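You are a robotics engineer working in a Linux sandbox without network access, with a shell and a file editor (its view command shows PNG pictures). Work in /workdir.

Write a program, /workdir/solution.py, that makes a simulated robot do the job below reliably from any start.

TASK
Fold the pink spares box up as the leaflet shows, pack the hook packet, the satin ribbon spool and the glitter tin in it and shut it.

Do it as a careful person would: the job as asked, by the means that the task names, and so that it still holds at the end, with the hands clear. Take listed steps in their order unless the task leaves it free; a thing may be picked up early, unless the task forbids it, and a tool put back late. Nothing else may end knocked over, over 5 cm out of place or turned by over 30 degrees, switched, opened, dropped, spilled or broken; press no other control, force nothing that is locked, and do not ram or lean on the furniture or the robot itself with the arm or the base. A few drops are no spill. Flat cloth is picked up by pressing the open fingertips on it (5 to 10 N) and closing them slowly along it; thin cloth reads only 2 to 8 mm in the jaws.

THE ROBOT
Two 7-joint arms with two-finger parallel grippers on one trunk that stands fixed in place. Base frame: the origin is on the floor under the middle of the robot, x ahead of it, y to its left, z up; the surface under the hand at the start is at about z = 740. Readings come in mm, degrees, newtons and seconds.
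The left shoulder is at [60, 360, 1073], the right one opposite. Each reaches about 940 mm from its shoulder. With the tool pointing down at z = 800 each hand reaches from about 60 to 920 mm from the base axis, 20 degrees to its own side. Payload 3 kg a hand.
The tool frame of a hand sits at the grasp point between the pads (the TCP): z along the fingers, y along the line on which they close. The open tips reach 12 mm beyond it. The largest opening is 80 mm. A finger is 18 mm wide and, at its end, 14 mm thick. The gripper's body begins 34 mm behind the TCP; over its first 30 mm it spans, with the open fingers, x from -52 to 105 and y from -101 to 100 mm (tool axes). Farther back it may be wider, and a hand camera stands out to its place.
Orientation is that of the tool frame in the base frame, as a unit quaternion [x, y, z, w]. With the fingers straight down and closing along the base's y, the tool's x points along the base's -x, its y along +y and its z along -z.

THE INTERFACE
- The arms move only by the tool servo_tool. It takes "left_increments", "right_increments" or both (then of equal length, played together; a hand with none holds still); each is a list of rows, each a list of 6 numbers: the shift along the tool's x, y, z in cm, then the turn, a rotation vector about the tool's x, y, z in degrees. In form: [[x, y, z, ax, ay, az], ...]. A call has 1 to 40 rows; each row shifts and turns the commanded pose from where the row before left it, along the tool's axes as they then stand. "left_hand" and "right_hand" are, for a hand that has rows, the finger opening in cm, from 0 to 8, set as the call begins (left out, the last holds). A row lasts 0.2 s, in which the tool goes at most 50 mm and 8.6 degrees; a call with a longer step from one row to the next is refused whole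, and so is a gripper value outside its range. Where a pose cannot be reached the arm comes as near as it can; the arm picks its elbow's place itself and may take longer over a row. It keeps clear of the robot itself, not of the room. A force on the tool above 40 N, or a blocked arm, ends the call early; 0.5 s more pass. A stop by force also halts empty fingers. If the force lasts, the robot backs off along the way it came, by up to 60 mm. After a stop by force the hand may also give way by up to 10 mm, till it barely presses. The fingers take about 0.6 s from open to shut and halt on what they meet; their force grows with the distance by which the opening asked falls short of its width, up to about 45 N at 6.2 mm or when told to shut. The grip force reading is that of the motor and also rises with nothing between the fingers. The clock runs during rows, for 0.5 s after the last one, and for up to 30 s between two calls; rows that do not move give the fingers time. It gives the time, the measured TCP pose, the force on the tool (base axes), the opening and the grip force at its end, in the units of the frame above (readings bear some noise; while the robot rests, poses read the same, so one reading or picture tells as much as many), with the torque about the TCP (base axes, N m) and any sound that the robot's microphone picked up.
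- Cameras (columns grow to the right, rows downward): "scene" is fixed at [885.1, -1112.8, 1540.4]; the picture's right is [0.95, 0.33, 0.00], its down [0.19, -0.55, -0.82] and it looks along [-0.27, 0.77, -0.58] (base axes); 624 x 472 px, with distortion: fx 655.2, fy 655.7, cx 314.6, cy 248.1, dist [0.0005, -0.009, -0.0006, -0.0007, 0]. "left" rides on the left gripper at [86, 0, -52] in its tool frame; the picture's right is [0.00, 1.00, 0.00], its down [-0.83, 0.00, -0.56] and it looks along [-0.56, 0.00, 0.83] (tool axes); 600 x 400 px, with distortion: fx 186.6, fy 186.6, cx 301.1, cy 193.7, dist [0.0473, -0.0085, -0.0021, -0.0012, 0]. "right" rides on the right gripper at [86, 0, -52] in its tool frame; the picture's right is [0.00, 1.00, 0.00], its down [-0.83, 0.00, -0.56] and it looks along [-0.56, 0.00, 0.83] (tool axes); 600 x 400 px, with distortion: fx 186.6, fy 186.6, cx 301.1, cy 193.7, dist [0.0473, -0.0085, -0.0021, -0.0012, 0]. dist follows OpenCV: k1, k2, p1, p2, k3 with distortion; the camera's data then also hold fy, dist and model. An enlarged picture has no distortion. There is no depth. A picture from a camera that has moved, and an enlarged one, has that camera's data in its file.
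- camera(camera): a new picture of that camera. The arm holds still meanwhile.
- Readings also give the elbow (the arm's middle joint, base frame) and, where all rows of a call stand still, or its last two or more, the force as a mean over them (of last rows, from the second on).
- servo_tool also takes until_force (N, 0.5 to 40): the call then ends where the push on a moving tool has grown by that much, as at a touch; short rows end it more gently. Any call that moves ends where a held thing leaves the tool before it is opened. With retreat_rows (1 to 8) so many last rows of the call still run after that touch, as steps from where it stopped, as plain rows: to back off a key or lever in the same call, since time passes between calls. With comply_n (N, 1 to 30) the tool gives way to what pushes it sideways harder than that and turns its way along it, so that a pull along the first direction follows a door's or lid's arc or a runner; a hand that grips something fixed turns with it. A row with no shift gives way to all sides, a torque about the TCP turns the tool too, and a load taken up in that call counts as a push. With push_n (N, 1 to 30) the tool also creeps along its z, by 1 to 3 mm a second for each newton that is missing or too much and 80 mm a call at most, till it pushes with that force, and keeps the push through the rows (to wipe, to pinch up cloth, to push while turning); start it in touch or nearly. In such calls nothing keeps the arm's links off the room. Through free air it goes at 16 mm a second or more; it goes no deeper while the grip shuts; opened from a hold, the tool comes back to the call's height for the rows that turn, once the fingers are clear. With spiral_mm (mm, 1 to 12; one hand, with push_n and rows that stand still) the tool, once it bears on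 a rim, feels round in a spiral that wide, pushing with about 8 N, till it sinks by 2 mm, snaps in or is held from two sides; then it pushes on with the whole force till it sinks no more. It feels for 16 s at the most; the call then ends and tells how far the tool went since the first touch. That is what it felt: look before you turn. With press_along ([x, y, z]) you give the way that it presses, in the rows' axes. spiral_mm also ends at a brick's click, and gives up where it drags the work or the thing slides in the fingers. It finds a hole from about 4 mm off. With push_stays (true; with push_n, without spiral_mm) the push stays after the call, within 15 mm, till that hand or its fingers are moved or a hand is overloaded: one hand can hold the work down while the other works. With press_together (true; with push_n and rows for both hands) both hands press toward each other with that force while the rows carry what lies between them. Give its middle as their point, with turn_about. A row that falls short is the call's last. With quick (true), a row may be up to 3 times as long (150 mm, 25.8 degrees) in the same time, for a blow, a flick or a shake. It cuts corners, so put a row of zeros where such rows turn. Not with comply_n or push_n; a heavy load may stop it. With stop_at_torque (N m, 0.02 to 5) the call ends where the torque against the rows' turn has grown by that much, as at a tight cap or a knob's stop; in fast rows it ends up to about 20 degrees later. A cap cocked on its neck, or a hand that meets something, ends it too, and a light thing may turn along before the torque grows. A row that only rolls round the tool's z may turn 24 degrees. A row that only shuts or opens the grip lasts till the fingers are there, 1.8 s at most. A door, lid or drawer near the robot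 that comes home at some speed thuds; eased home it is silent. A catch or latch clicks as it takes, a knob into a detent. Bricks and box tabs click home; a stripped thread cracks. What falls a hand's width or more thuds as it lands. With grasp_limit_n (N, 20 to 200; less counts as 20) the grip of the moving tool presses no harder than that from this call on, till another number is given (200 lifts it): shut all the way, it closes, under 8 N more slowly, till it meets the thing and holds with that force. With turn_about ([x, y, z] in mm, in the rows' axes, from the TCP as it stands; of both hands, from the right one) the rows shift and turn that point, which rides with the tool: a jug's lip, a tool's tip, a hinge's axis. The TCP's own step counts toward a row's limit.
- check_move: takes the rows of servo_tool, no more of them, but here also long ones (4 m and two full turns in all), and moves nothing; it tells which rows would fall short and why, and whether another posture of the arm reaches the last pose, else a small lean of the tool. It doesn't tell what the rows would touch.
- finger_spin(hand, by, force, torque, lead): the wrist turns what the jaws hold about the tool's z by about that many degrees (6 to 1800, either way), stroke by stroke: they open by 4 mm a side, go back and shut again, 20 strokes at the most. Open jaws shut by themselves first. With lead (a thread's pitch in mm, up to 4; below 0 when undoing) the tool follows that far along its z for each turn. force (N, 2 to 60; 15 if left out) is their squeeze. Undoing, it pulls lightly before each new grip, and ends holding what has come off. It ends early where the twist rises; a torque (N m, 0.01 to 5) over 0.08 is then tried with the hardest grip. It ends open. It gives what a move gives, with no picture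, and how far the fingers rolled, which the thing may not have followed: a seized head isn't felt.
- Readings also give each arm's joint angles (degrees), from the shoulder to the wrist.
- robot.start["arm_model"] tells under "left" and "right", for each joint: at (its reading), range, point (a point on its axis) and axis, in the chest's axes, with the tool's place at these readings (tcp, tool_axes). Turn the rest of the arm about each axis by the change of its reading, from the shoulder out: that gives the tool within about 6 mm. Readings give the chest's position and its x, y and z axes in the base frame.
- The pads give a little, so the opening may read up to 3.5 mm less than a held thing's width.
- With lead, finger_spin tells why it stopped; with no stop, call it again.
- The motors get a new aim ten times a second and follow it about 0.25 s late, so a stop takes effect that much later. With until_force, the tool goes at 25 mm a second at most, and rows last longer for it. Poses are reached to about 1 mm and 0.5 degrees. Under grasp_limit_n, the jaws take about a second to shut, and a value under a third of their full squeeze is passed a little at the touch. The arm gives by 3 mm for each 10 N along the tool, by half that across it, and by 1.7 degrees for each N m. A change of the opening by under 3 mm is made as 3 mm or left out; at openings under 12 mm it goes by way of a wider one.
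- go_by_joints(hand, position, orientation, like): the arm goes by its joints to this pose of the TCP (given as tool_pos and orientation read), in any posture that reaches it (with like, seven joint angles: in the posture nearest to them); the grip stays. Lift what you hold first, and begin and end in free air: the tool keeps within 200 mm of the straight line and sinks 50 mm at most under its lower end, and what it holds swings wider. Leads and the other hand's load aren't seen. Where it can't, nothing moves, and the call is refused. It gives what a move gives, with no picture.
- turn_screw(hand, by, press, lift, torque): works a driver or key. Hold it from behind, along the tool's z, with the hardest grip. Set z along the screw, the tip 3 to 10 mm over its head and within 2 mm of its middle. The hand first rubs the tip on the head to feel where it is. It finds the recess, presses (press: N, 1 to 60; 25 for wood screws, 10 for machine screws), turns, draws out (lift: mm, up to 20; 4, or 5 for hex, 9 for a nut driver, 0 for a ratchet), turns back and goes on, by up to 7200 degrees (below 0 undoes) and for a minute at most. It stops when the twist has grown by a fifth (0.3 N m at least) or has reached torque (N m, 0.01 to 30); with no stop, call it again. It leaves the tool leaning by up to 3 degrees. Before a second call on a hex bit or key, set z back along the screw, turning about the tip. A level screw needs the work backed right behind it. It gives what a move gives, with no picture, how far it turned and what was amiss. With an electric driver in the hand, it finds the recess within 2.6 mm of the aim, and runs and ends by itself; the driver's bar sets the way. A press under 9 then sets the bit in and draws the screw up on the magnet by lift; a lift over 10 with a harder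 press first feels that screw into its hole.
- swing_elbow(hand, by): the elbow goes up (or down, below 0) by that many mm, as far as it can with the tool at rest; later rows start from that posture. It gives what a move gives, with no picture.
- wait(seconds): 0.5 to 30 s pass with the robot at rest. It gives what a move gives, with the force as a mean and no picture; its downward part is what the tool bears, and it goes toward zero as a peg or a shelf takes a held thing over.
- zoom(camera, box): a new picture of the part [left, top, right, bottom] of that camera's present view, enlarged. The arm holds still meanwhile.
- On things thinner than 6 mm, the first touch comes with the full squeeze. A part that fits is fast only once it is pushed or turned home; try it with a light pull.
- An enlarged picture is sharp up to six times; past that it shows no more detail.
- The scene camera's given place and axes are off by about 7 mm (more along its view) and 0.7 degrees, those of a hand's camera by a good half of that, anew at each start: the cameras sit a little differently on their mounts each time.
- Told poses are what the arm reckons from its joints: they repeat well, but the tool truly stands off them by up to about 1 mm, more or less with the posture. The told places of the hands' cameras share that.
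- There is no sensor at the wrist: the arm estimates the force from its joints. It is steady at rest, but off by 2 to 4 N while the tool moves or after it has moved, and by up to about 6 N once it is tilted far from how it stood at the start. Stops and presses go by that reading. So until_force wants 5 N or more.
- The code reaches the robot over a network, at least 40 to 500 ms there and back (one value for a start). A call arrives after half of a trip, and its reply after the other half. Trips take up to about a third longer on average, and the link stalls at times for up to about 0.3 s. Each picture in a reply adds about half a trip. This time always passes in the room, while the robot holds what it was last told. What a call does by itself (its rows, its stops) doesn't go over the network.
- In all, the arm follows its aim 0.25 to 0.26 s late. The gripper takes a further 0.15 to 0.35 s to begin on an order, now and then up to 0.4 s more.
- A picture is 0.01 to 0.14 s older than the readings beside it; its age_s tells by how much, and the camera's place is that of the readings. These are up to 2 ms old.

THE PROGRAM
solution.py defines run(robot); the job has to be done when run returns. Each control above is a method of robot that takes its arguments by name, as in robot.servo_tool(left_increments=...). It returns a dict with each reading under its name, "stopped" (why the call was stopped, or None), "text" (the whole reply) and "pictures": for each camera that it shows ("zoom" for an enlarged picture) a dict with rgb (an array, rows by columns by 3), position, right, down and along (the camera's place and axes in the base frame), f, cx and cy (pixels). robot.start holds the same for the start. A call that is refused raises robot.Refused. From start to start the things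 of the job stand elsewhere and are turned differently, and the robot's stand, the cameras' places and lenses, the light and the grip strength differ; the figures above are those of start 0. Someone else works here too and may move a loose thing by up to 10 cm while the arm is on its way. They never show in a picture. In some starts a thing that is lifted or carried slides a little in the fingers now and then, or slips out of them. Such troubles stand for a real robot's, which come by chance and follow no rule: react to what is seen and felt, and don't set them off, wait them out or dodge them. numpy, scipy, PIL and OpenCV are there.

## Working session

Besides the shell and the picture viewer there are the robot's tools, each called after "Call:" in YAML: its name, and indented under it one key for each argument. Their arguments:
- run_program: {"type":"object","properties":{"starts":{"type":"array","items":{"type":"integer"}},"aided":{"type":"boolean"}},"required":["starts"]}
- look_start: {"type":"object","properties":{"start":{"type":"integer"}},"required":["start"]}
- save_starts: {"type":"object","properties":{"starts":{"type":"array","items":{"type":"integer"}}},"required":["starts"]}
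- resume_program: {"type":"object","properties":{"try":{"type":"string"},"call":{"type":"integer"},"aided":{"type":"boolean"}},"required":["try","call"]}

Start 0 reads:
time: 0.0
left_tool_pos: [590.9, 147.6, 1032.3]
left_orientation: [0.0, 1.0, 0.0, 0.0]
left_ft_force: [0.0, 0.0, 0.0]
left_moment: [0.0, 0.0, 0.0]
left_grip_width: 80.0
left_finger_force: 0.1
left_joint angles: [17.8, 6.2, 4.1, 116.6, -0.5, 57.1, 22.2]
left_elbow: [169.1, 319.0, 1378.0]
right_tool_pos: [481.9, -314.4, 1071.9]
right_orientation: [0.0, 1.0, 0.0, 0.0]
right_ft_force: [0.0, 0.0, 0.0]
right_moment: [0.0, 0.0, 0.0]
right_grip_width: 80.0
right_finger_force: 0.1
right_joint angles: [1.0, -21.4, 4.8, 141.0, 2.0, 60.4, 4.6]
right_elbow: [20.9, -354.0, 1396.9]
chest position: [0.1, -0.0, 1072.8]
chest axes: [[1.0, -0.0002, 0.0], [0.0002, 1.0, 0.0], [0.0, 0.0, 1.0]]
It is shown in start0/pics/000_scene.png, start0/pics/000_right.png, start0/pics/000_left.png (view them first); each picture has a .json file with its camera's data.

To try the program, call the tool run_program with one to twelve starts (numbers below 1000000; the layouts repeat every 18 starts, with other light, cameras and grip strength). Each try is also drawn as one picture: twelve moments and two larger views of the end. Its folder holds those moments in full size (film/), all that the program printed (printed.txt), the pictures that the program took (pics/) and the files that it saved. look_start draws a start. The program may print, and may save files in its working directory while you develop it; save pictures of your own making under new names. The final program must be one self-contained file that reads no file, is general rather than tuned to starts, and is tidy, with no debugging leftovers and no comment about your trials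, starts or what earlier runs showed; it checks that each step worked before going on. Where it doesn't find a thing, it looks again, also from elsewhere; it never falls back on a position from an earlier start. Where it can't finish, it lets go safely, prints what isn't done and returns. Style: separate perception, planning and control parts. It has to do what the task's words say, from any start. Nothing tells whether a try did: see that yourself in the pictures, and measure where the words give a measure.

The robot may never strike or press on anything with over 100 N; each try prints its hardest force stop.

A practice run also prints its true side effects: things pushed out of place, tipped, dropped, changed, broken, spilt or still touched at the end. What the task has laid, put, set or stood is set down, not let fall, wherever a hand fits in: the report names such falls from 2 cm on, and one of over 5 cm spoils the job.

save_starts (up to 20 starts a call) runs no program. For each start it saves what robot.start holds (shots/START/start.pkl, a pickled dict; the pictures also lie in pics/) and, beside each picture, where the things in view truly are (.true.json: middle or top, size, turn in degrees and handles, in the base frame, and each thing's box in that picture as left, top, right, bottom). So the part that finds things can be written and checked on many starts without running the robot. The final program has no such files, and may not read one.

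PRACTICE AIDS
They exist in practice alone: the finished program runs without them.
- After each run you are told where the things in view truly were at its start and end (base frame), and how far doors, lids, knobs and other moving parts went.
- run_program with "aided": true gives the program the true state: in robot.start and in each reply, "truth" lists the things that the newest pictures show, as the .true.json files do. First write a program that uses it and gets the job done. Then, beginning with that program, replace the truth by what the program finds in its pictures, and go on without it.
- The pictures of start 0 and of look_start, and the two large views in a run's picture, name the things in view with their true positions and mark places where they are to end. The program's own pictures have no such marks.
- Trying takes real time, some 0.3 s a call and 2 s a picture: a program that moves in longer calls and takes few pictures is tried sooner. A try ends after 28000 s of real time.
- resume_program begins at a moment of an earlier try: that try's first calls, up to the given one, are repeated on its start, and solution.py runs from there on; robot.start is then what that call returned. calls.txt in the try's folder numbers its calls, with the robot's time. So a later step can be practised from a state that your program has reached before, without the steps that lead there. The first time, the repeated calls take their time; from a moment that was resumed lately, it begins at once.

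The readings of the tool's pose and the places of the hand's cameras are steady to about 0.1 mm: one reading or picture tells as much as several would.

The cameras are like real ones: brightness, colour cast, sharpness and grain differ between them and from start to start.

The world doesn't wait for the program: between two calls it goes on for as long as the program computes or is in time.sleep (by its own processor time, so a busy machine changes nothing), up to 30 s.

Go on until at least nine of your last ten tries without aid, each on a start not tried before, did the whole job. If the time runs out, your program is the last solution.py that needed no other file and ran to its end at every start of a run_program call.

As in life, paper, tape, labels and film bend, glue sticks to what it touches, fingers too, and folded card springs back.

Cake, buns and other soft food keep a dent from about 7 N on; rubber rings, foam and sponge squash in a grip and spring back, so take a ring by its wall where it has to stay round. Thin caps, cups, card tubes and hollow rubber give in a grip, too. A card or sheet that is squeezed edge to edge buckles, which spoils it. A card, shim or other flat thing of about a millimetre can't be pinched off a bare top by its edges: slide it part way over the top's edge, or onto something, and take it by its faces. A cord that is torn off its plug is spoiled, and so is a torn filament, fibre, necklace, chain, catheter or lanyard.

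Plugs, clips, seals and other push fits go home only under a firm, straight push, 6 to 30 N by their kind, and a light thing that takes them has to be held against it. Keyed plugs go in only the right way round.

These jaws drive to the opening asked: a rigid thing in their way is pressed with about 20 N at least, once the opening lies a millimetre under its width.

```bash
cd /workdir && ls -laR . | head -50 && cat start0/pics/*.json
```

```text
.:
total 16
drwxr-xr-x  4 agent agent 4096 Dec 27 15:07 .
drwxr-xr-x 22 root  root  4096 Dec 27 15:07 ..
drwxr-xr-x  2 agent agent 4096 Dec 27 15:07 pics
drwxr-xr-x  3 agent agent 4096 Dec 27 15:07 start0

./pics:
total 8
drwxr-xr-x 2 agent agent 4096 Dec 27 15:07 .
drwxr-xr-x 4 agent agent 4096 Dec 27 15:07 ..

./start0:
total 12
drwxr-xr-x 3 agent agent 4096 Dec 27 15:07 .
drwxr-xr-x 4 agent agent 4096 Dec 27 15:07 ..
drwxr-xr-x 2 agent agent 4096 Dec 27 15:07 pics

./start0/pics:
total 1156
drwxr-xr-x 2 agent agent   4096 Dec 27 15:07 .
drwxr-xr-x 3 agent agent   4096 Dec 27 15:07 ..
-rw-r--r-- 1 agent agent    275 Jan  1  1970 000_left.json
-rw-r--r-- 1 agent agent 387113 Jan  1  1970 000_left.png
-rw-r--r-- 1 agent agent    272 Jan  1  1970 000_right.json
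-rw-r--r-- 1 agent agent 390735 Jan  1  1970 000_right.png
-rw-r--r-- 1 agent agent    276 Jan  1  1970 000_scene.json
-rw-r--r-- 1 agent agent 376940 Jan  1  1970 000_scene.png
{"position": [504.6, 147.0, 1084.3], "right": [0.0005, 1.0, -0.0004], "down": [0.8267, -0.0001, 0.5627], "along": [0.5627, -0.0006, -0.8267], "f": 186.6, "cx": 301.1, "cy": 193.7, "fy": 186.6, "dist": [0.0473, -0.0085, -0.0021, -0.0012, 0], "model": "radial", "age_s": 0.093}{"position": [396.3, -313.2, 1123.4], "right": [0.0008, 1.0, 0.0], "down": [0.8273, -0.0006, 0.5618], "along": [0.5618, -0.0004, -0.8273], "f": 186.6, "cx": 301.1, "cy": 193.7, "fy": 186.6, "dist": [0.0473, -0.0085, -0.0021, -0.0012, 0], "model": "radial", "age_s": 0.072}{"position": [885.1, -1112.8, 1540.4], "right": [0.9453, 0.3263, 0.0], "down": [0.1886, -0.5463, -0.8161], "along": [-0.2663, 0.7714, -0.5779], "f": 655.2, "cx": 314.6, "cy": 248.1, "fy": 655.7, "dist": [0.0005, -0.009, -0.0006, -0.0007, 0], "model": "radial", "age_s": 0.068}
```

View /workdir/start0/pics/000_scene.png

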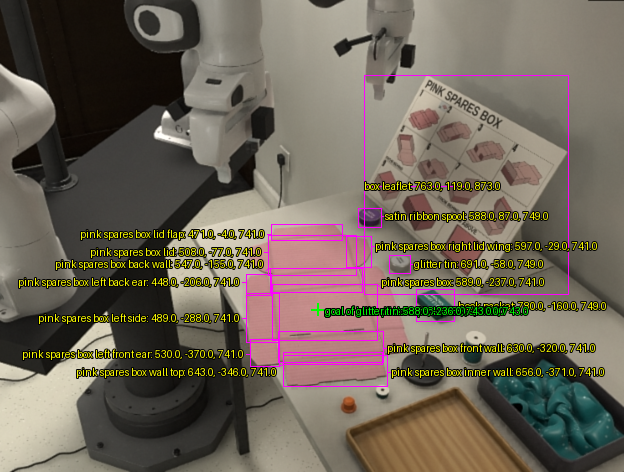

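View /workdir/start0/pics/000_right.png

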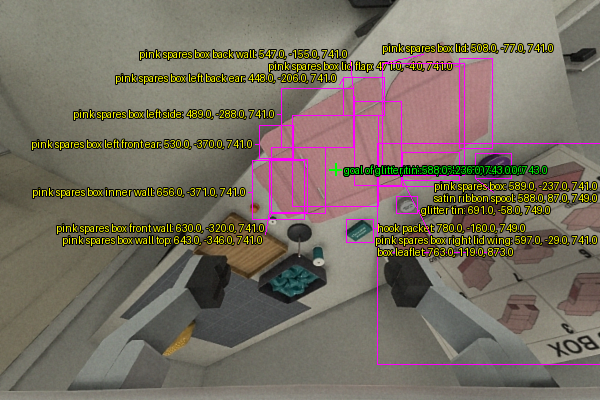

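View /workdir/start0/pics/000_left.png

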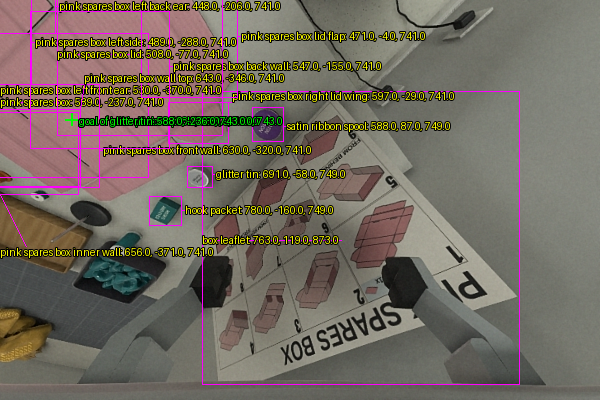

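Call:
save_starts:
  starts: [0,1,2,3,4,5,6,7,8,9,10,11,12,13,14,15,16,17]

```text
shots/0: start.pkl, pics/000_scene.true.json, pics/000_right.true.json, pics/000_left.true.json
shots/1: start.pkl, pics/000_scene.true.json, pics/000_right.true.json, pics/000_left.true.json
shots/2: start.pkl, pics/000_scene.true.json, pics/000_right.true.json, pics/000_left.true.json
shots/3: start.pkl, pics/000_scene.true.json, pics/000_right.true.json, pics/000_left.true.json
shots/4: start.pkl, pics/000_scene.true.json, pics/000_right.true.json, pics/000_left.true.json
shots/5: start.pkl, pics/000_scene.true.json, pics/000_right.true.json, pics/000_left.true.json
shots/6: start.pkl, pics/000_scene.true.json, pics/000_right.true.json, pics/000_left.true.json
shots/7: start.pkl, pics/000_scene.true.json, pics/000_right.true.json, pics/000_left.true.json
shots/8: start.pkl, pics/000_scene.true.json, pics/000_right.true.json, pics/000_left.true.json
shots/9: start.pkl, pics/000_scene.true.json, pics/000_right.true.json, pics/000_left.true.json
shots/10: start.pkl, pics/000_scene.true.json, pics/000_right.true.json, pics/000_left.true.json
shots/11: start.pkl, pics/000_scene.true.json, pics/000_right.true.json, pics/000_left.true.json
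shots/12: start.pkl, pics/000_scene.true.json, pics/000_right.true.json, pics/000_left.true.json
shots/13: start.pkl, pics/000_scene.true.json, pics/000_right.true.json, pics/000_left.true.json
shots/14: start.pkl, pics/000_scene.true.json, pics/000_right.true.json, pics/000_left.true.json
shots/15: start.pkl, pics/000_scene.true.json, pics/000_right.true.json, pics/000_left.true.json
shots/16: start.pkl, pics/000_scene.true.json, pics/000_right.true.json, pics/000_left.true.json
shots/17: start.pkl, pics/000_scene.true.json, pics/000_right.true.json, pics/000_left.true.json
```

```bash
cd /workdir && nproc && free -g && python3 -c "import numpy, scipy, cv2, PIL; print(numpy.__version__, scipy.__version__, cv2.__version__, PIL.__version__)"; python3 --version; pip list 2>/dev/null | head -50
```

```text
2
               total        used        free      shared  buff/cache   available
Mem:               3           0           3           0           0           3
Swap:              0           0           0
2.3.5 1.16.1 4.12.0 12.3.0
Python 3.13.15
```

```bash
cd /workdir && ls shots/0 shots/0/pics && cat shots/0/pics/000_scene.true.json | python3 -m json.tool | tr -d ' \n' | sed 's/},{/},\n{/g'; echo; python3 -c "
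import pickle
d=pickle.load(open('shots/0/start.pkl','rb'))
for k,v in d.items():
    if k=='pictures':
        for c,p in v.items(): print(c,{a:(b.shape if hasattr(b,'shape') and b.ndim==3 else b) for a,b in p.items()})
    else: print(k,repr(v))
"
```

```text
shots/0:
pics
start.pkl

shots/0/pics:
000_left.json
000_left.png
000_left.true.json
000_right.json
000_right.png
000_right.true.json
000_scene.json
000_scene.png
000_scene.true.json
{"time_s":0.0,"things":[{"name":"pinksparesbox","centre":[589.0,-237.0,741.0],"size":[173.0,133.0,3.0],"yaw":27.0,"tilt":0,"foot_top_z":[740.0,743.0],"box":[272,284,377,340]},
{"name":"hookpacket","centre":[780.0,-160.0,749.0],"size":[60.0,38.0,18.0],"yaw":-41.0,"tilt":0,"foot_top_z":[740.0,758.0],"box":[416,289,454,321]},
{"name":"pinksparesboxinside","top":[588.0,-236.0,743.0],"size":[146.0,96.0],"yaw":27.0},
{"name":"satinribbonspool","centre":[588.0,87.0,749.0],"size":[50.0,50.0,18.0],"yaw":-36.0,"tilt":0,"foot_top_z":[740.0,758.0],"box":[358,208,381,227]},
{"name":"glittertin","centre":[691.0,-58.0,749.0],"size":[41.0,41.0,18.0],"yaw":-53.0,"tilt":0,"foot_top_z":[740.0,758.0],"box":[389,255,410,273]},
{"name":"boxleaflet","centre":[763.0,119.0,873.0],"size":[420.0,193.0,265.0],"yaw":-43.0,"tilt":0,"foot_top_z":[740.0,1005.0],"box":[364,75,568,294]},
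{"name":"pinksparesboxleftside","centre":[489.0,-288.0,741.0],"moves":"turns","axis":[-0.45,0.89,0.0],"pivot":[512.0,-276.0,741.0],"now":-0.0,"shut_open":[90.0,0.0],"box":[246,293,279,342]},
{"name":"pinksparesboxleftfrontear","centre":[530.0,-370.0,741.0],"handles":[[550.0,-386.0,741.0]],"moves":"turns","axis":[-0.89,-0.45,0.0],"pivot":[517.0,-345.0,741.0],"now":-0.0,"shut_open":[90.0,0.0],"box":[250,339,279,366]},
{"name":"pinksparesboxrightlidwing","centre":[597.0,-29.0,741.0],"handles":[[606.0,-11.0,741.0]],"moves":"turns","axis":[0.45,-0.89,0.0],"pivot":[582.0,-40.0,741.0],"now":0.0,"shut_open":[90.0,0.0],"box":[346,236,371,267]},
{"name":"pinksparesboxlidflap","centre":[471.0,-4.0,741.0],"handles":[[465.0,9.0,741.0]],"moves":"turns","axis":[0.89,0.45,0.0],"pivot":[481.0,-23.0,741.0],"now":0.0,"shut_open":[90.0,0.0],"box":[271,224,342,240]},
{"name":"pinksparesboxleftbackear","centre":[448.0,-206.0,741.0],"handles":[[447.0,-182.0,741.0]],"moves":"turns","axis":[0.89,0.45,0.0],"pivot":[460.0,-232.0,741.0],"now":0.0,"shut_open":[90.0,0.0],"box":[246,274,271,295]},
{"name":"pinksparesboxfrontwall","centre":[630.0,-320.0,741.0],"moves":"turns","axis":[-0.89,-0.45,0.0],"pivot":[619.0,-297.0,741.0],"now":-0.0,"shut_open":[90.0,0.0],"box":[278,331,383,362]},
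{"name":"pinksparesboxwalltop","centre":[643.0,-346.0,741.0],"moves":"turns","axis":[-0.89,-0.45,0.0],"pivot":[642.0,-343.0,741.0],"now":-0.0,"shut_open":[90.0,0.0],"box":[283,352,382,364]},
{"name":"pinksparesboxbackwall","centre":[547.0,-155.0,741.0],"moves":"turns","axis":[0.89,0.45,0.0],"pivot":[559.0,-178.0,741.0],"now":-0.0,"shut_open":[90.0,0.0],"box":[270,268,362,292]},
{"name":"pinksparesboxlid","centre":[508.0,-77.0,741.0],"moves":"turns","axis":[0.89,0.45,0.0],"pivot":[536.0,-132.0,741.0],"now":-0.0,"shut_open":[90.0,0.0],"box":[268,235,356,275]},
{"name":"pinksparesboxinnerwall","centre":[656.0,-371.0,741.0],"handles":[[664.0,-386.0,741.0]],"moves":"turns","axis":[-0.89,-0.45,0.0],"pivot":[645.0,-349.0,741.0],"now":-0.0,"shut_open":[90.0,0.0],"box":[283,355,387,386]}]}
stopped None
text 'time: 0.0\nleft_tool_pos: [590.9, 147.6, 1032.3]\nleft_orientation: [0.0, 1.0, 0.0, 0.0]\nleft_ft_force: [0.0, 0.0, 0.0]\nleft_moment: [0.0, 0.0, 0.0]\nleft_grip_width: 80.0\nleft_finger_force: 0.1\nleft_joint angles: [17.8, 6.2, 4.1, 116.6, -0.5, 57.1, 22.2]\nleft_elbow: [169.1, 319.0, 1378.0]\nright_tool_pos: [481.9, -314.4, 1071.9]\nright_orientation: [0.0, 1.0, 0.0, 0.0]\nright_ft_force: [0.0, 0.0, 0.0]\nright_moment: [0.0, 0.0, 0.0]\nright_grip_width: 80.0\nright_finger_force: 0.1\nright_joint angles: [1.0, -21.4, 4.8, 141.0, 2.0, 60.4, 4.6]\nright_elbow: [20.9, -354.0, 1396.9]\nchest position: [0.1, -0.0, 1072.8]\nchest axes: [[1.0, -0.0002, 0.0], [0.0002, 1.0, 0.0], [0.0, 0.0, 1.0]]'
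time 0.0
left_tool_pos [590.9, 147.6, 1032.3]
left_orientation [0.0, 1.0, 0.0, 0.0]
left_ft_force [0.0, 0.0, 0.0]
left_moment [0.0, 0.0, 0.0]
left_grip_width 80.0
left_finger_force 0.1
left_joint angles [17.8, 6.2, 4.1, 116.6, -0.5, 57.1, 22.2]
left_elbow [169.1, 319.0, 1378.0]
right_tool_pos [481.9, -314.4, 1071.9]
right_orientation [0.0, 1.0, 0.0, 0.0]
right_ft_force [0.0, 0.0, 0.0]
right_moment [0.0, 0.0, 0.0]
right_grip_width 80.0
right_finger_force 0.1
right_joint angles [1.0, -21.4, 4.8, 141.0, 2.0, 60.4, 4.6]
right_elbow [20.9, -354.0, 1396.9]
chest position [0.1, -0.0, 1072.8]
chest axes [[1.0, -0.0002, 0.0], [0.0002, 1.0, 0.0], [0.0, 0.0, 1.0]]
scene {'position': array([  885.1, -1112.8,  1540.4]), 'right': array([0.9453, 0.3263, 0.    ]), 'down': array([ 0.1886, -0.5463, -0.8161]), 'along': array([-0.2663,  0.7714, -0.5779]), 'f': 655.2, 'cx': 314.6, 'cy': 248.1, 'fy': 655.7, 'dist': array([ 0.0005, -0.009 , -0.0006, -0.0007,  0.    ]), 'model': 'radial', 'age_s': 0.068, 'rgb': (472, 624, 3)}
right {'position': array([ 396.3, -313.2, 1123.4]), 'right': array([8.e-04, 1.e+00, 0.e+00]), 'down': array([ 8.273e-01, -6.000e-04,  5.618e-01]), 'along': array([ 5.618e-01, -4.000e-04, -8.273e-01]), 'f': 186.6, 'cx': 301.1, 'cy': 193.7, 'fy': 186.6, 'dist': array([ 0.0473, -0.0085, -0.0021, -0.0012,  0.    ]), 'model': 'radial', 'age_s': 0.072, 'rgb': (400, 600, 3)}
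left {'position': array([ 504.6,  147. , 1084.3]), 'right': array([ 5.e-04,  1.e+00, -4.e-04]), 'down': array([ 8.267e-01, -1.000e-04,  5.627e-01]), 'along': array([ 5.627e-01, -6.000e-04, -8.267e-01]), 'f': 186.6, 'cx': 301.1, 'cy': 193.7, 'fy': 186.6, 'dist': array([ 0.0473, -0.0085, -0.0021, -0.0012,  0.    ]), 'model': 'radial', 'age_s': 0.093, 'rgb': (400, 600, 3)}
arm_model {'left': {'at': [17.82, 6.24, 4.09, 116.64, -0.53, 57.13, 22.16], 'range': [[-164.0, 164.0], [-99.0, 99.0], [-164.0, 164.0], [6.0, 174.0], [-164.0, 164.0], [-33.0, 179.0], [-209.0, 119.0]], 'point': [[60.0, 360.0, 0.0], [60.0, 360.0, 0.0], [92.7, 349.5, 314.1], [168.8, 318.9, 305.2], [509.2, 181.0, 166.1], [509.2, 181.0, 166.1], [590.7, 147.8, 59.2]], 'axis': [[0.0, 0.0, -1.0], [0.306, 0.952, 0.0], [-0.1034, 0.0332, -0.9941], [0.3727, 0.9279, -0.0077], [-0.7779, 0.3169, 0.5426], [0.3773, 0.9261, 0.0], [-0.0002, 0.0001, 1.0]], 'slides': [False, False, False, False, False, False, False], 'tcp': [590.8, 147.8, -40.8], 'tool_axes': [[-1.0, 0.0002, -0.0002], [0.0002, 1.0, -0.0001], [0.0002, -0.0001, -1.0]]}, 'right': {'at': [1.05, -21.38, 4.82, 140.98, 2.03, 60.38, 4.56], 'range': [[-164.0, 164.0], [-99.0, 99.0], [-164.0, 164.0], [6.0, 174.0], [-164.0, 164.0], [-33.0, 179.0], [-209.0, 119.0]], 'point': [[60.0, -360.0, 0.0], [60.0, -360.0, 0.0], [-55.2, -362.1, 294.2], [21.2, -353.8, 324.2], [394.3, -321.2, 205.9], [394.3, -321.2, 205.9], [482.0, -314.3, 98.9]], 'axis': [[0.0, 0.0, 1.0], [-0.0183, 0.9998, 0.0], [-0.3645, -0.0067, 0.9312], [-0.0965, 0.9949, -0.0306], [0.8664, 0.0688, -0.4946], [-0.0791, 0.9969, 0.0001], [-0.0005, 0.0001, -1.0]], 'slides': [False, False, False, False, False, False, False], 'tcp': [481.9, -314.3, -1.1], 'tool_axes': [[-1.0, 0.0004, 0.0005], [0.0004, 1.0, 0.0001], [-0.0005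, 0.0001, -1.0]]}}
```

```bash
cd /workdir && mkdir -p dev && python3 -c "
import pickle, numpy as np
from PIL import Image, ImageDraw
for g in range(3):
    ims=[]
    for s in range(6*g,6*g+6):
        d=pickle.load(open(f'shots/{s}/start.pkl','rb'))
        im=Image.fromarray(d['pictures']['scene']['rgb']); ImageDraw.Draw(im).text((5,5),str(s),fill=(255,255,0))
        ims.append(np.array(im))
    print([i.shape for i in ims])
    Image.fromarray(np.vstack([np.hstack(ims[:3]),np.hstack(ims[3:])])).save(f'dev/scenes{g}.png')
"
```

```text
[(472, 624, 3), (472, 624, 3), (472, 624, 3), (472, 624, 3), (472, 624, 3), (472, 624, 3)]
[(472, 624, 3), (472, 624, 3), (472, 624, 3), (472, 624, 3), (472, 624, 3), (472, 624, 3)]
[(472, 624, 3), (472, 624, 3), (472, 624, 3), (472, 624, 3), (472, 624, 3), (472, 624, 3)]
```

View /workdir/dev/scenes0.png

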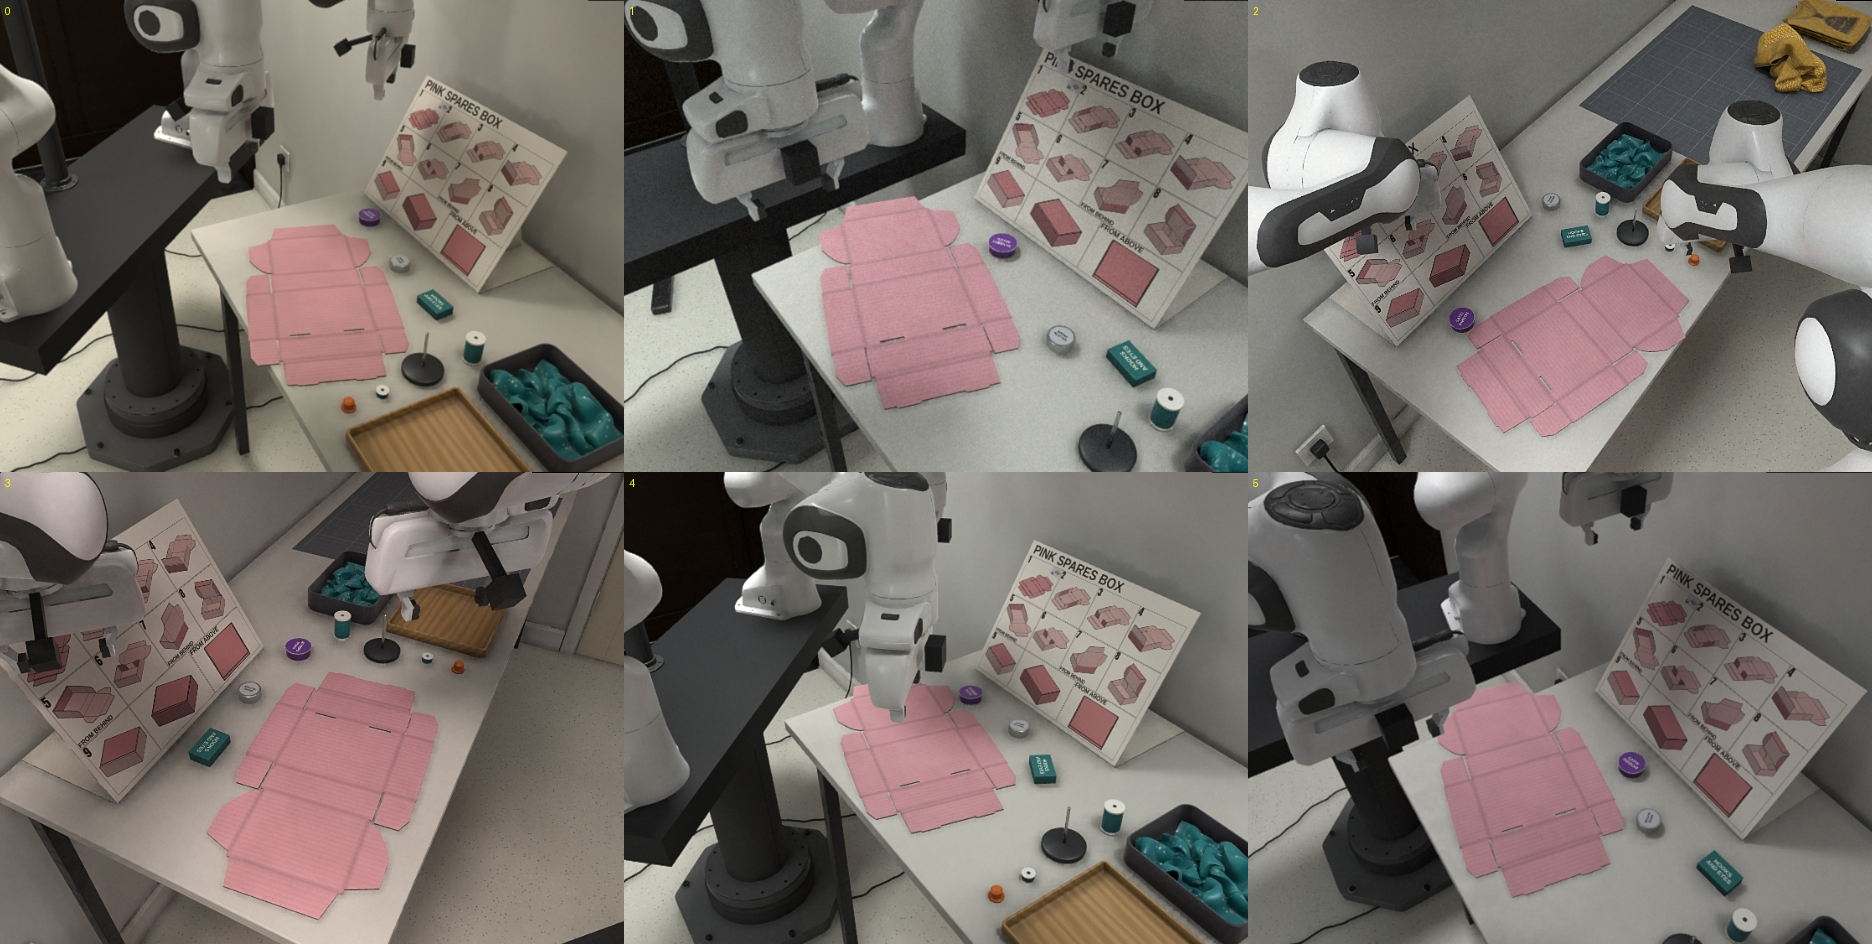

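View /workdir/dev/scenes1.png

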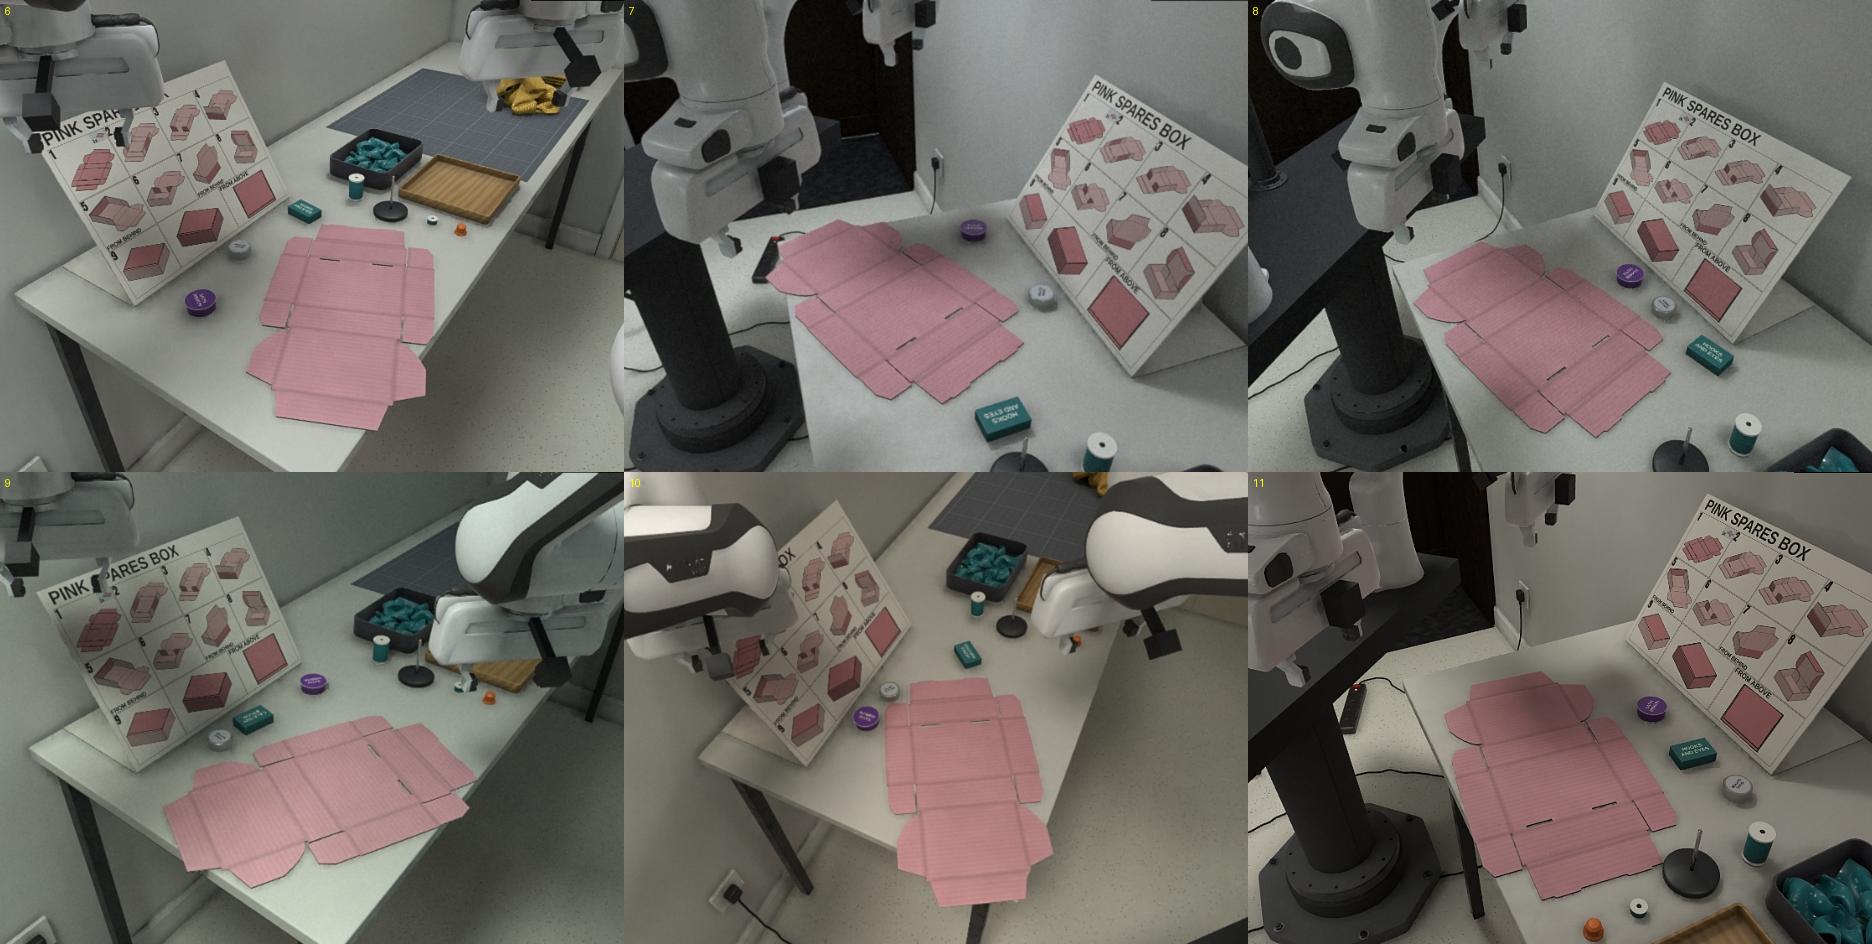

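View /workdir/dev/scenes2.png

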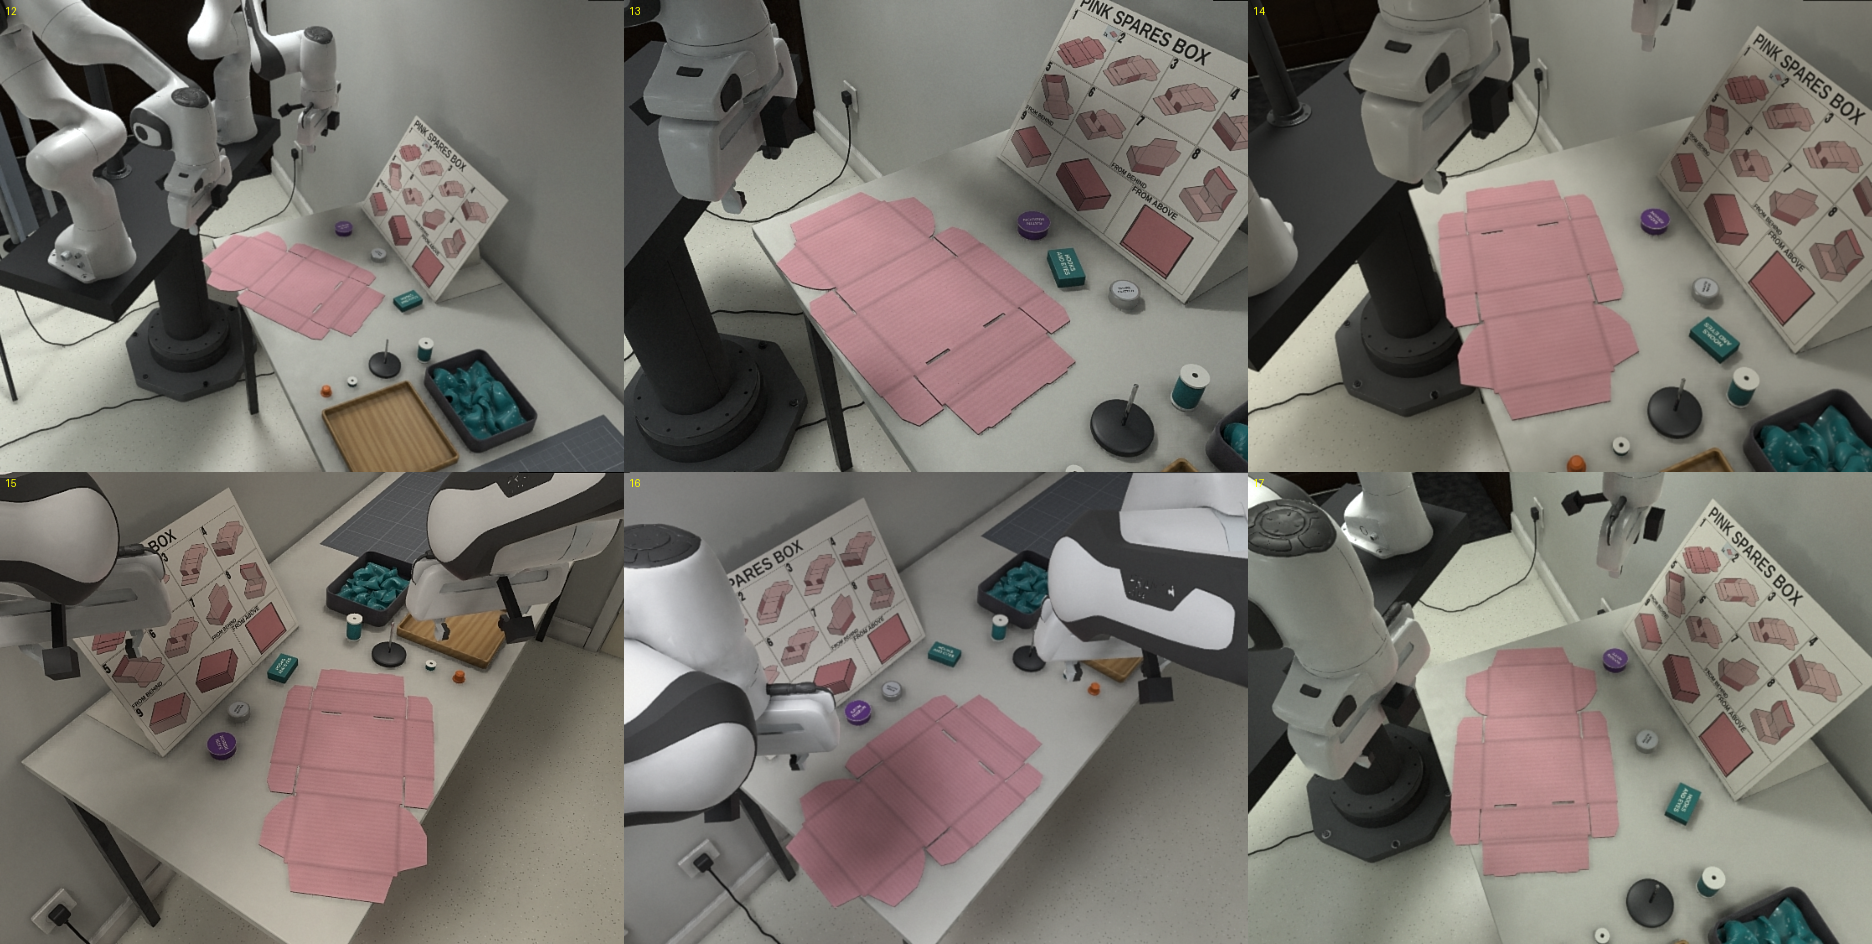

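```bash
cd /workdir && cat > dev/tab.py <<'E'
import json, pickle, numpy as np
for s in range(18):
    T={}
    for c in ('scene','left','right'):
        for t in json.load(open(f'shots/{s}/pics/000_{c}.true.json'))['things']: T[t['name']]=t
    d=pickle.load(open(f'shots/{s}/start.pkl','rb'))
    b=T['pink spares box']
    c=np.array(b['centre'][:2]); lid=np.array(T['pink spares box lid']['centre'][:2])
    v=lid-c
    print(s,'box',b['centre'],b['size'],b['yaw'],'liddir %.0f'%np.degrees(np.arctan2(v[1],v[0])),'| leaf',T['box leaflet']['centre'],T['box leaflet']['yaw'],'|',[ (T[n]['centre'][:2],T[n]['size']) for n in ('hook packet','satin ribbon spool','glitter tin')], 'L',d['left_tool_pos'],'R',d['right_tool_pos'],'chest',d['chest position'])
    if s==0: print(sorted(T))
names=set()
for s in range(18):
    for c in ('scene','left','right'):
        for t in json.load(open(f'shots/{s}/pics/000_{c}.true.json'))['things']: names.add(t['name'])
print(sorted(names))
E
python3 dev/tab.py
cat > solution.py <<'E'
import numpy as np
def run(robot):
    for b in ([360,70,470,155],[450,90,570,200],[360,130,470,230],[430,170,540,295],[240,215,420,395]):
        r=robot.zoom(camera='scene',box=b)
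        print(r['text'], r['pictures']['zoom']['rgb'].shape, {k:v for k,v in r['pictures']['zoom'].items() if k!='rgb'})
    r=robot.zoom(camera='left',box=[200,100,520,390])
    r=robot.zoom(camera='right',box=[240,40,500,230])
E
```

```text
0 box [589.0, -237.0, 741.0] [173.0, 133.0, 3.0] 27.0 liddir 117 | leaf [763.0, 119.0, 873.0] -43.0 | [([780.0, -160.0], [60.0, 38.0, 18.0]), ([588.0, 87.0], [50.0, 50.0, 18.0]), ([691.0, -58.0], [41.0, 41.0, 18.0])] L [590.9, 147.6, 1032.3] R [481.9, -314.4, 1071.9] chest [0.1, -0.0, 1072.8]
['box leaflet', 'glitter tin', 'hook packet', 'pink spares box', 'pink spares box back wall', 'pink spares box front wall', 'pink spares box inner wall', 'pink spares box inside', 'pink spares box left back ear', 'pink spares box left front ear', 'pink spares box left side', 'pink spares box lid', 'pink spares box lid flap', 'pink spares box right lid wing', 'pink spares box wall top', 'satin ribbon spool']
1 box [542.0, 85.0, 741.0] [173.0, 133.0, 3.0] 68.0 liddir 158 | leaf [590.0, 434.0, 873.0] 0.0 | [([822.0, 257.0], [60.0, 38.0, 18.0]), ([524.0, 282.0], [50.0, 50.0, 18.0]), ([732.0, 210.0], [41.0, 41.0, 18.0])] L [548.7, 399.1, 1064.9] R [518.5, -61.6, 1004.4] chest [0.0, -0.0, 1073.0]
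2 box [530.0, -121.0, 741.0] [173.0, 133.0, 3.0] -152.0 liddir -62 | leaf [795.0, 101.0, 873.0] -45.0 | [([796.0, -201.0], [60.0, 38.0, 18.0]), ([617.0, 54.0], [50.0, 50.0, 18.0]), ([904.0, -161.0], [41.0, 41.0, 18.0])] L [594.5, 146.0, 1074.9] R [543.5, -387.1, 996.4] chest [-0.0, -0.1, 1073.1]
3 box [546.0, -200.0, 741.0] [173.0, 133.0, 3.0] 51.0 liddir 141 | leaf [759.0, 66.0, 873.0] -45.0 | [([607.0, -2.0], [60.0, 38.0, 18.0]), ([805.0, -209.0], [50.0, 50.0, 18.0]), ([714.0, -92.0], [41.0, 41.0, 18.0])] L [556.8, 143.3, 1005.6] R [455.7, -288.3, 1050.2] chest [0.2, 0.2, 1072.9]Traceback (most recent call last):
  File "/workdir/dev/tab.py", line 10, in <module>
    print(s,'box',b['centre'],b['size'],b['yaw'],'liddir %.0f'%np.degrees(np.arctan2(v[1],v[0])),'| leaf',T['box leaflet']['centre'],T['box leaflet']['yaw'],'|',[ (T[n]['centre'][:2],T[n]['size']) for n in ('hook packet','satin ribbon spool','glitter tin')], 'L',d['left_tool_pos'],'R',d['right_tool_pos'],'chest',d['chest position'])
                                                                                                          ~^^^^^^^^^^^^^^^
KeyError: 'box leaflet'
```

Call:
run_program:
  starts: [0]
  aided: true

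```text
start 0: the program ran to its end; ended at 2 s after 7 calls; force stops 0; side effects: none; picture: runs/002_start0/film.png
truly, at the start (base frame, mm): pink spares box middle [589.0, -237.0, 741.0], turned 27.0 degrees; hook packet middle [780.0, -160.0, 749.0], turned -41.0 degrees; pink spares box inside top [588.0, -236.0, 743.0], turned 27.0 degrees; satin ribbon spool middle [588.0, 87.0, 749.0], turned -36.0 degrees; glitter tin middle [691.0, -58.0, 749.0], turned -53.0 degrees; box leaflet middle [763.0, 119.0, 873.0], turned -43.0 degrees; pink spares box left side middle [489.0, -288.0, 741.0], turned to -0.0 degrees (shut 90.0, open 0.0); pink spares box left front ear middle [530.0, -370.0, 741.0], turned to -0.0 degrees (shut 90.0, open 0.0); pink spares box right lid wing middle [597.0, -29.0, 741.0], turned to 0.0 degrees (shut 90.0, open 0.0); pink spares box lid flap middle [471.0, -4.0, 741.0], turned to 0.0 degrees (shut 90.0, open 0.0); pink spares box left back ear middle [448.0, -206.0, 741.0], turned to 0.0 degrees (shut 90.0, open 0.0); pink spares box front wall middle [630.0, -320.0, 741.0], turned to -0.0 degrees (shut 90.0, open 0.0); pink spares box wall top middle [643.0, -346.0, 741.0], turned to -0.0 degrees (shut 90.0, open 0.0); pink spares box back wall middle [547.0, -155.0, 741.0], turned to -0.0 degrees (shut 90.0, open 0.0); pink spares box lid middle [508.0, -77.0, 741.0], turned to -0.0 degrees (shut 90.0, open 0.0); pink spares box inner wall middle [656.0, -371.0, 741.0], turned to -0.0 degrees (shut 90.0, open 0.0)
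truly, at the end (base frame, mm): pink spares box middle [589.0, -237.0, 741.0], turned 27.0 degrees; hook packet middle [780.0, -160.0, 749.0], turned -41.0 degrees; pink spares box inside top [588.0, -236.0, 743.0], turned 27.0 degrees; satin ribbon spool middle [588.0, 87.0, 749.0], turned -36.0 degrees; glitter tin middle [691.0, -58.0, 749.0], turned -53.0 degrees; box leaflet middle [763.0, 119.0, 873.0], turned -43.0 degrees; pink spares box left side middle [489.0, -288.0, 741.0], turned to -0.0 degrees (shut 90.0, open 0.0); pink spares box left front ear middle [530.0, -370.0, 741.0], turned to -0.0 degrees (shut 90.0, open 0.0); pink spares box right lid wing middle [597.0, -29.0, 741.0], turned to 0.0 degrees (shut 90.0, open 0.0); pink spares box lid flap middle [471.0, -4.0, 741.0], turned to 0.0 degrees (shut 90.0, open 0.0); pink spares box left back ear middle [448.0, -206.0, 741.0], turned to 0.0 degrees (shut 90.0, open 0.0); pink spares box front wall middle [630.0, -320.0, 741.0], turned to -0.0 degrees (shut 90.0, open 0.0); pink spares box wall top middle [643.0, -346.0, 741.0], turned to -0.0 degrees (shut 90.0, open 0.0); pink spares box back wall middle [547.0, -155.0, 741.0], turned to -0.0 degrees (shut 90.0, open 0.0); pink spares box lid middle [508.0, -77.0, 741.0], turned to -0.0 degrees (shut 90.0, open 0.0); pink spares box inner wall middle [656.0, -371.0, 741.0], turned to -0.0 degrees (shut 90.0, open 0.0)
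truly, parts that move: pink spares box left side turns from 90 (shut) to 0 (open) degrees: -0 at the start, -0 to -0 on the way, -0 at the end; pink spares box left front ear turns from 90 (shut) to 0 (open) degrees: -0 at the start, -0 to -0 on the way, -0 at the end; pink spares box right lid wing turns from 90 (shut) to 0 (open) degrees: 0 at the start, 0 to 0 on the way, 0 at the end; pink spares box lid flap turns from 90 (shut) to 0 (open) degrees: 0 at the start, 0 to 0 on the way, 0 at the end; pink spares box left back ear turns from 90 (shut) to 0 (open) degrees: 0 at the start, 0 to 0 on the way, 0 at the end; pink spares box front wall turns from 90 (shut) to 0 (open) degrees: -0 at the start, -0 to -0 on the way, -0 at the end; pink spares box wall top turns from 90 (shut) to 0 (open) degrees: -0 at the start, -0 to -0 on the way, -0 at the end; pink spares box back wall turns from 90 (shut) to 0 (open) degrees: -0 at the start, -0 to -0 on the way, -0 at the end
5.55 times; it has an f, cx and cy of its own (471, 624, 3) {'position': array([  885.1, -1112.8,  1540.4]), 'right': array([0.9453, 0.3263, 0.    ]), 'down': array([ 0.1886, -0.5463, -0.8161]), 'along': array([-0.2663,  0.7714, -0.5779]), 'f': 3633.7, 'cx': -245.2, 'cy': 986.8, 'age_s': 0.094}
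4.28 times; it has an f, cx and cy of its own (471, 624, 3) {'position': array([  885.1, -1112.8,  1540.4]), 'right': array([0.9453, 0.3263, 0.    ]), 'down': array([ 0.1886, -0.5463, -0.8161]), 'along': array([-0.2663,  0.7714, -0.5779]), 'f': 2806.2, 'cx': -525.6, 'cy': 676.7, 'age_s': 0.068}
4.72 times; it has an f, cx and cy of its own (471, 624, 3) {'position': array([  885.1, -1112.8,  1540.4]), 'right': array([0.9453, 0.3263, 0.    ]), 'down': array([ 0.1886, -0.5463, -0.8161]), 'along': array([-0.2663,  0.7714, -0.5779]), 'f': 3091.0, 'cx': -162.1, 'cy': 556.5, 'age_s': 0.081}
3.77 times; it has an f, cx and cy of its own (471, 624, 3) {'position': array([  885.1, -1112.8,  1540.4]), 'right': array([0.9453, 0.3263, 0.    ]), 'down': array([ 0.1886, -0.5463, -0.8161]), 'along': array([-0.2663,  0.7714, -0.5779]), 'f': 2471.2, 'cx': -331.4, 'cy': 294.1, 'age_s': 0.064}
2.62 times; it has an f, cx and cy of its own (471, 624, 3) {'position': array([  885.1, -1112.8,  1540.4]), 'right': array([0.9453, 0.3263, 0.    ]), 'down': array([ 0.1886, -0.5463, -0.8161]), 'along': array([-0.2663,  0.7714, -0.5779]), 'f': 1715.4, 'cx': 271.5, 'cy': 86.6, 'age_s': 0.071}
```

```bash
cd /workdir && ls -R runs/002_start0 | head -60; cat runs/002_start0/calls.txt; sed -i "s/T\['box leaflet'\]\['centre'\],T\['box leaflet'\]\['yaw'\]/T.get('box leaflet',{}).get('centre'),T.get('box leaflet',{}).get('yaw')/; s/(T\[n\]\['centre'\]\[:2\],T\[n\]\['size'\]) for n/T.get(n,{}).get('centre',[0,0])[:2] for n/; s/,b\['size'\]//; s/,'chest',d\['chest position'\]//" dev/tab.py; python3 dev/tab.py
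```

```text
runs/002_start0:
calls.txt
film
film.png
pics
printed.txt
solution.py

runs/002_start0/film:
00_0s.png
01_0s.png
02_0s.png
03_0s.png
04_0s.png
05_0s.png
06_2s.png
07_2s.png
08_2s.png
09_2s.png
10_2s.png
11_2s.png

runs/002_start0/pics:
000_left.json
000_left.png
000_right.json
000_right.png
000_scene.json
000_scene.png
001_zoom.json
001_zoom.png
002_zoom.json
002_zoom.png
003_zoom.json
003_zoom.png
004_zoom.json
004_zoom.png
005_zoom.json
005_zoom.png
006_zoom.json
006_zoom.png
007_zoom.json
007_zoom.png
1 0.2 s zoom
2 0.5 s zoom
3 0.9 s zoom
4 1.2 s zoom
5 1.6 s zoom
6 1.9 s zoom
7 2.3 s zoom
0 box [589.0, -237.0, 741.0] 27.0 liddir 117 | leaf [763.0, 119.0, 873.0] -43.0 | [[780.0, -160.0], [588.0, 87.0], [691.0, -58.0]] L [590.9, 147.6, 1032.3] R [481.9, -314.4, 1071.9]
['box leaflet', 'glitter tin', 'hook packet', 'pink spares box', 'pink spares box back wall', 'pink spares box front wall', 'pink spares box inner wall', 'pink spares box inside', 'pink spares box left back ear', 'pink spares box left front ear', 'pink spares box left side', 'pink spares box lid', 'pink spares box lid flap', 'pink spares box right lid wing', 'pink spares box wall top', 'satin ribbon spool']
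1 box [542.0, 85.0, 741.0] 68.0 liddir 158 | leaf [590.0, 434.0, 873.0] 0.0 | [[822.0, 257.0], [524.0, 282.0], [732.0, 210.0]] L [548.7, 399.1, 1064.9] R [518.5, -61.6, 1004.4]
2 box [530.0, -121.0, 741.0] -152.0 liddir -62 | leaf [795.0, 101.0, 873.0] -45.0 | [[796.0, -201.0], [617.0, 54.0], [904.0, -161.0]] L [594.5, 146.0, 1074.9] R [543.5, -387.1, 996.4]
3 box [546.0, -200.0, 741.0] 51.0 liddir 141 | leaf [759.0, 66.0, 873.0] -45.0 | [[607.0, -2.0], [805.0, -209.0], [714.0, -92.0]] L [556.8, 143.3, 1005.6] R [455.7, -288.3, 1050.2]
4 box [534.0, -218.0, 741.0] 30.0 liddir 120 | leaf None None | [[748.0, -220.0], [588.0, -6.0], [697.0, -106.0]] L [481.9, 57.1, 1009.3] R [557.0, -419.5, 1019.3]Traceback (most recent call last):
  File "/workdir/dev/tab.py", line 8, in <module>
    c=np.array(b['centre'][:2]); lid=np.array(T['pink spares box lid']['centre'][:2])
                                              ~^^^^^^^^^^^^^^^^^^^^^^^
KeyError: 'pink spares box lid'
```

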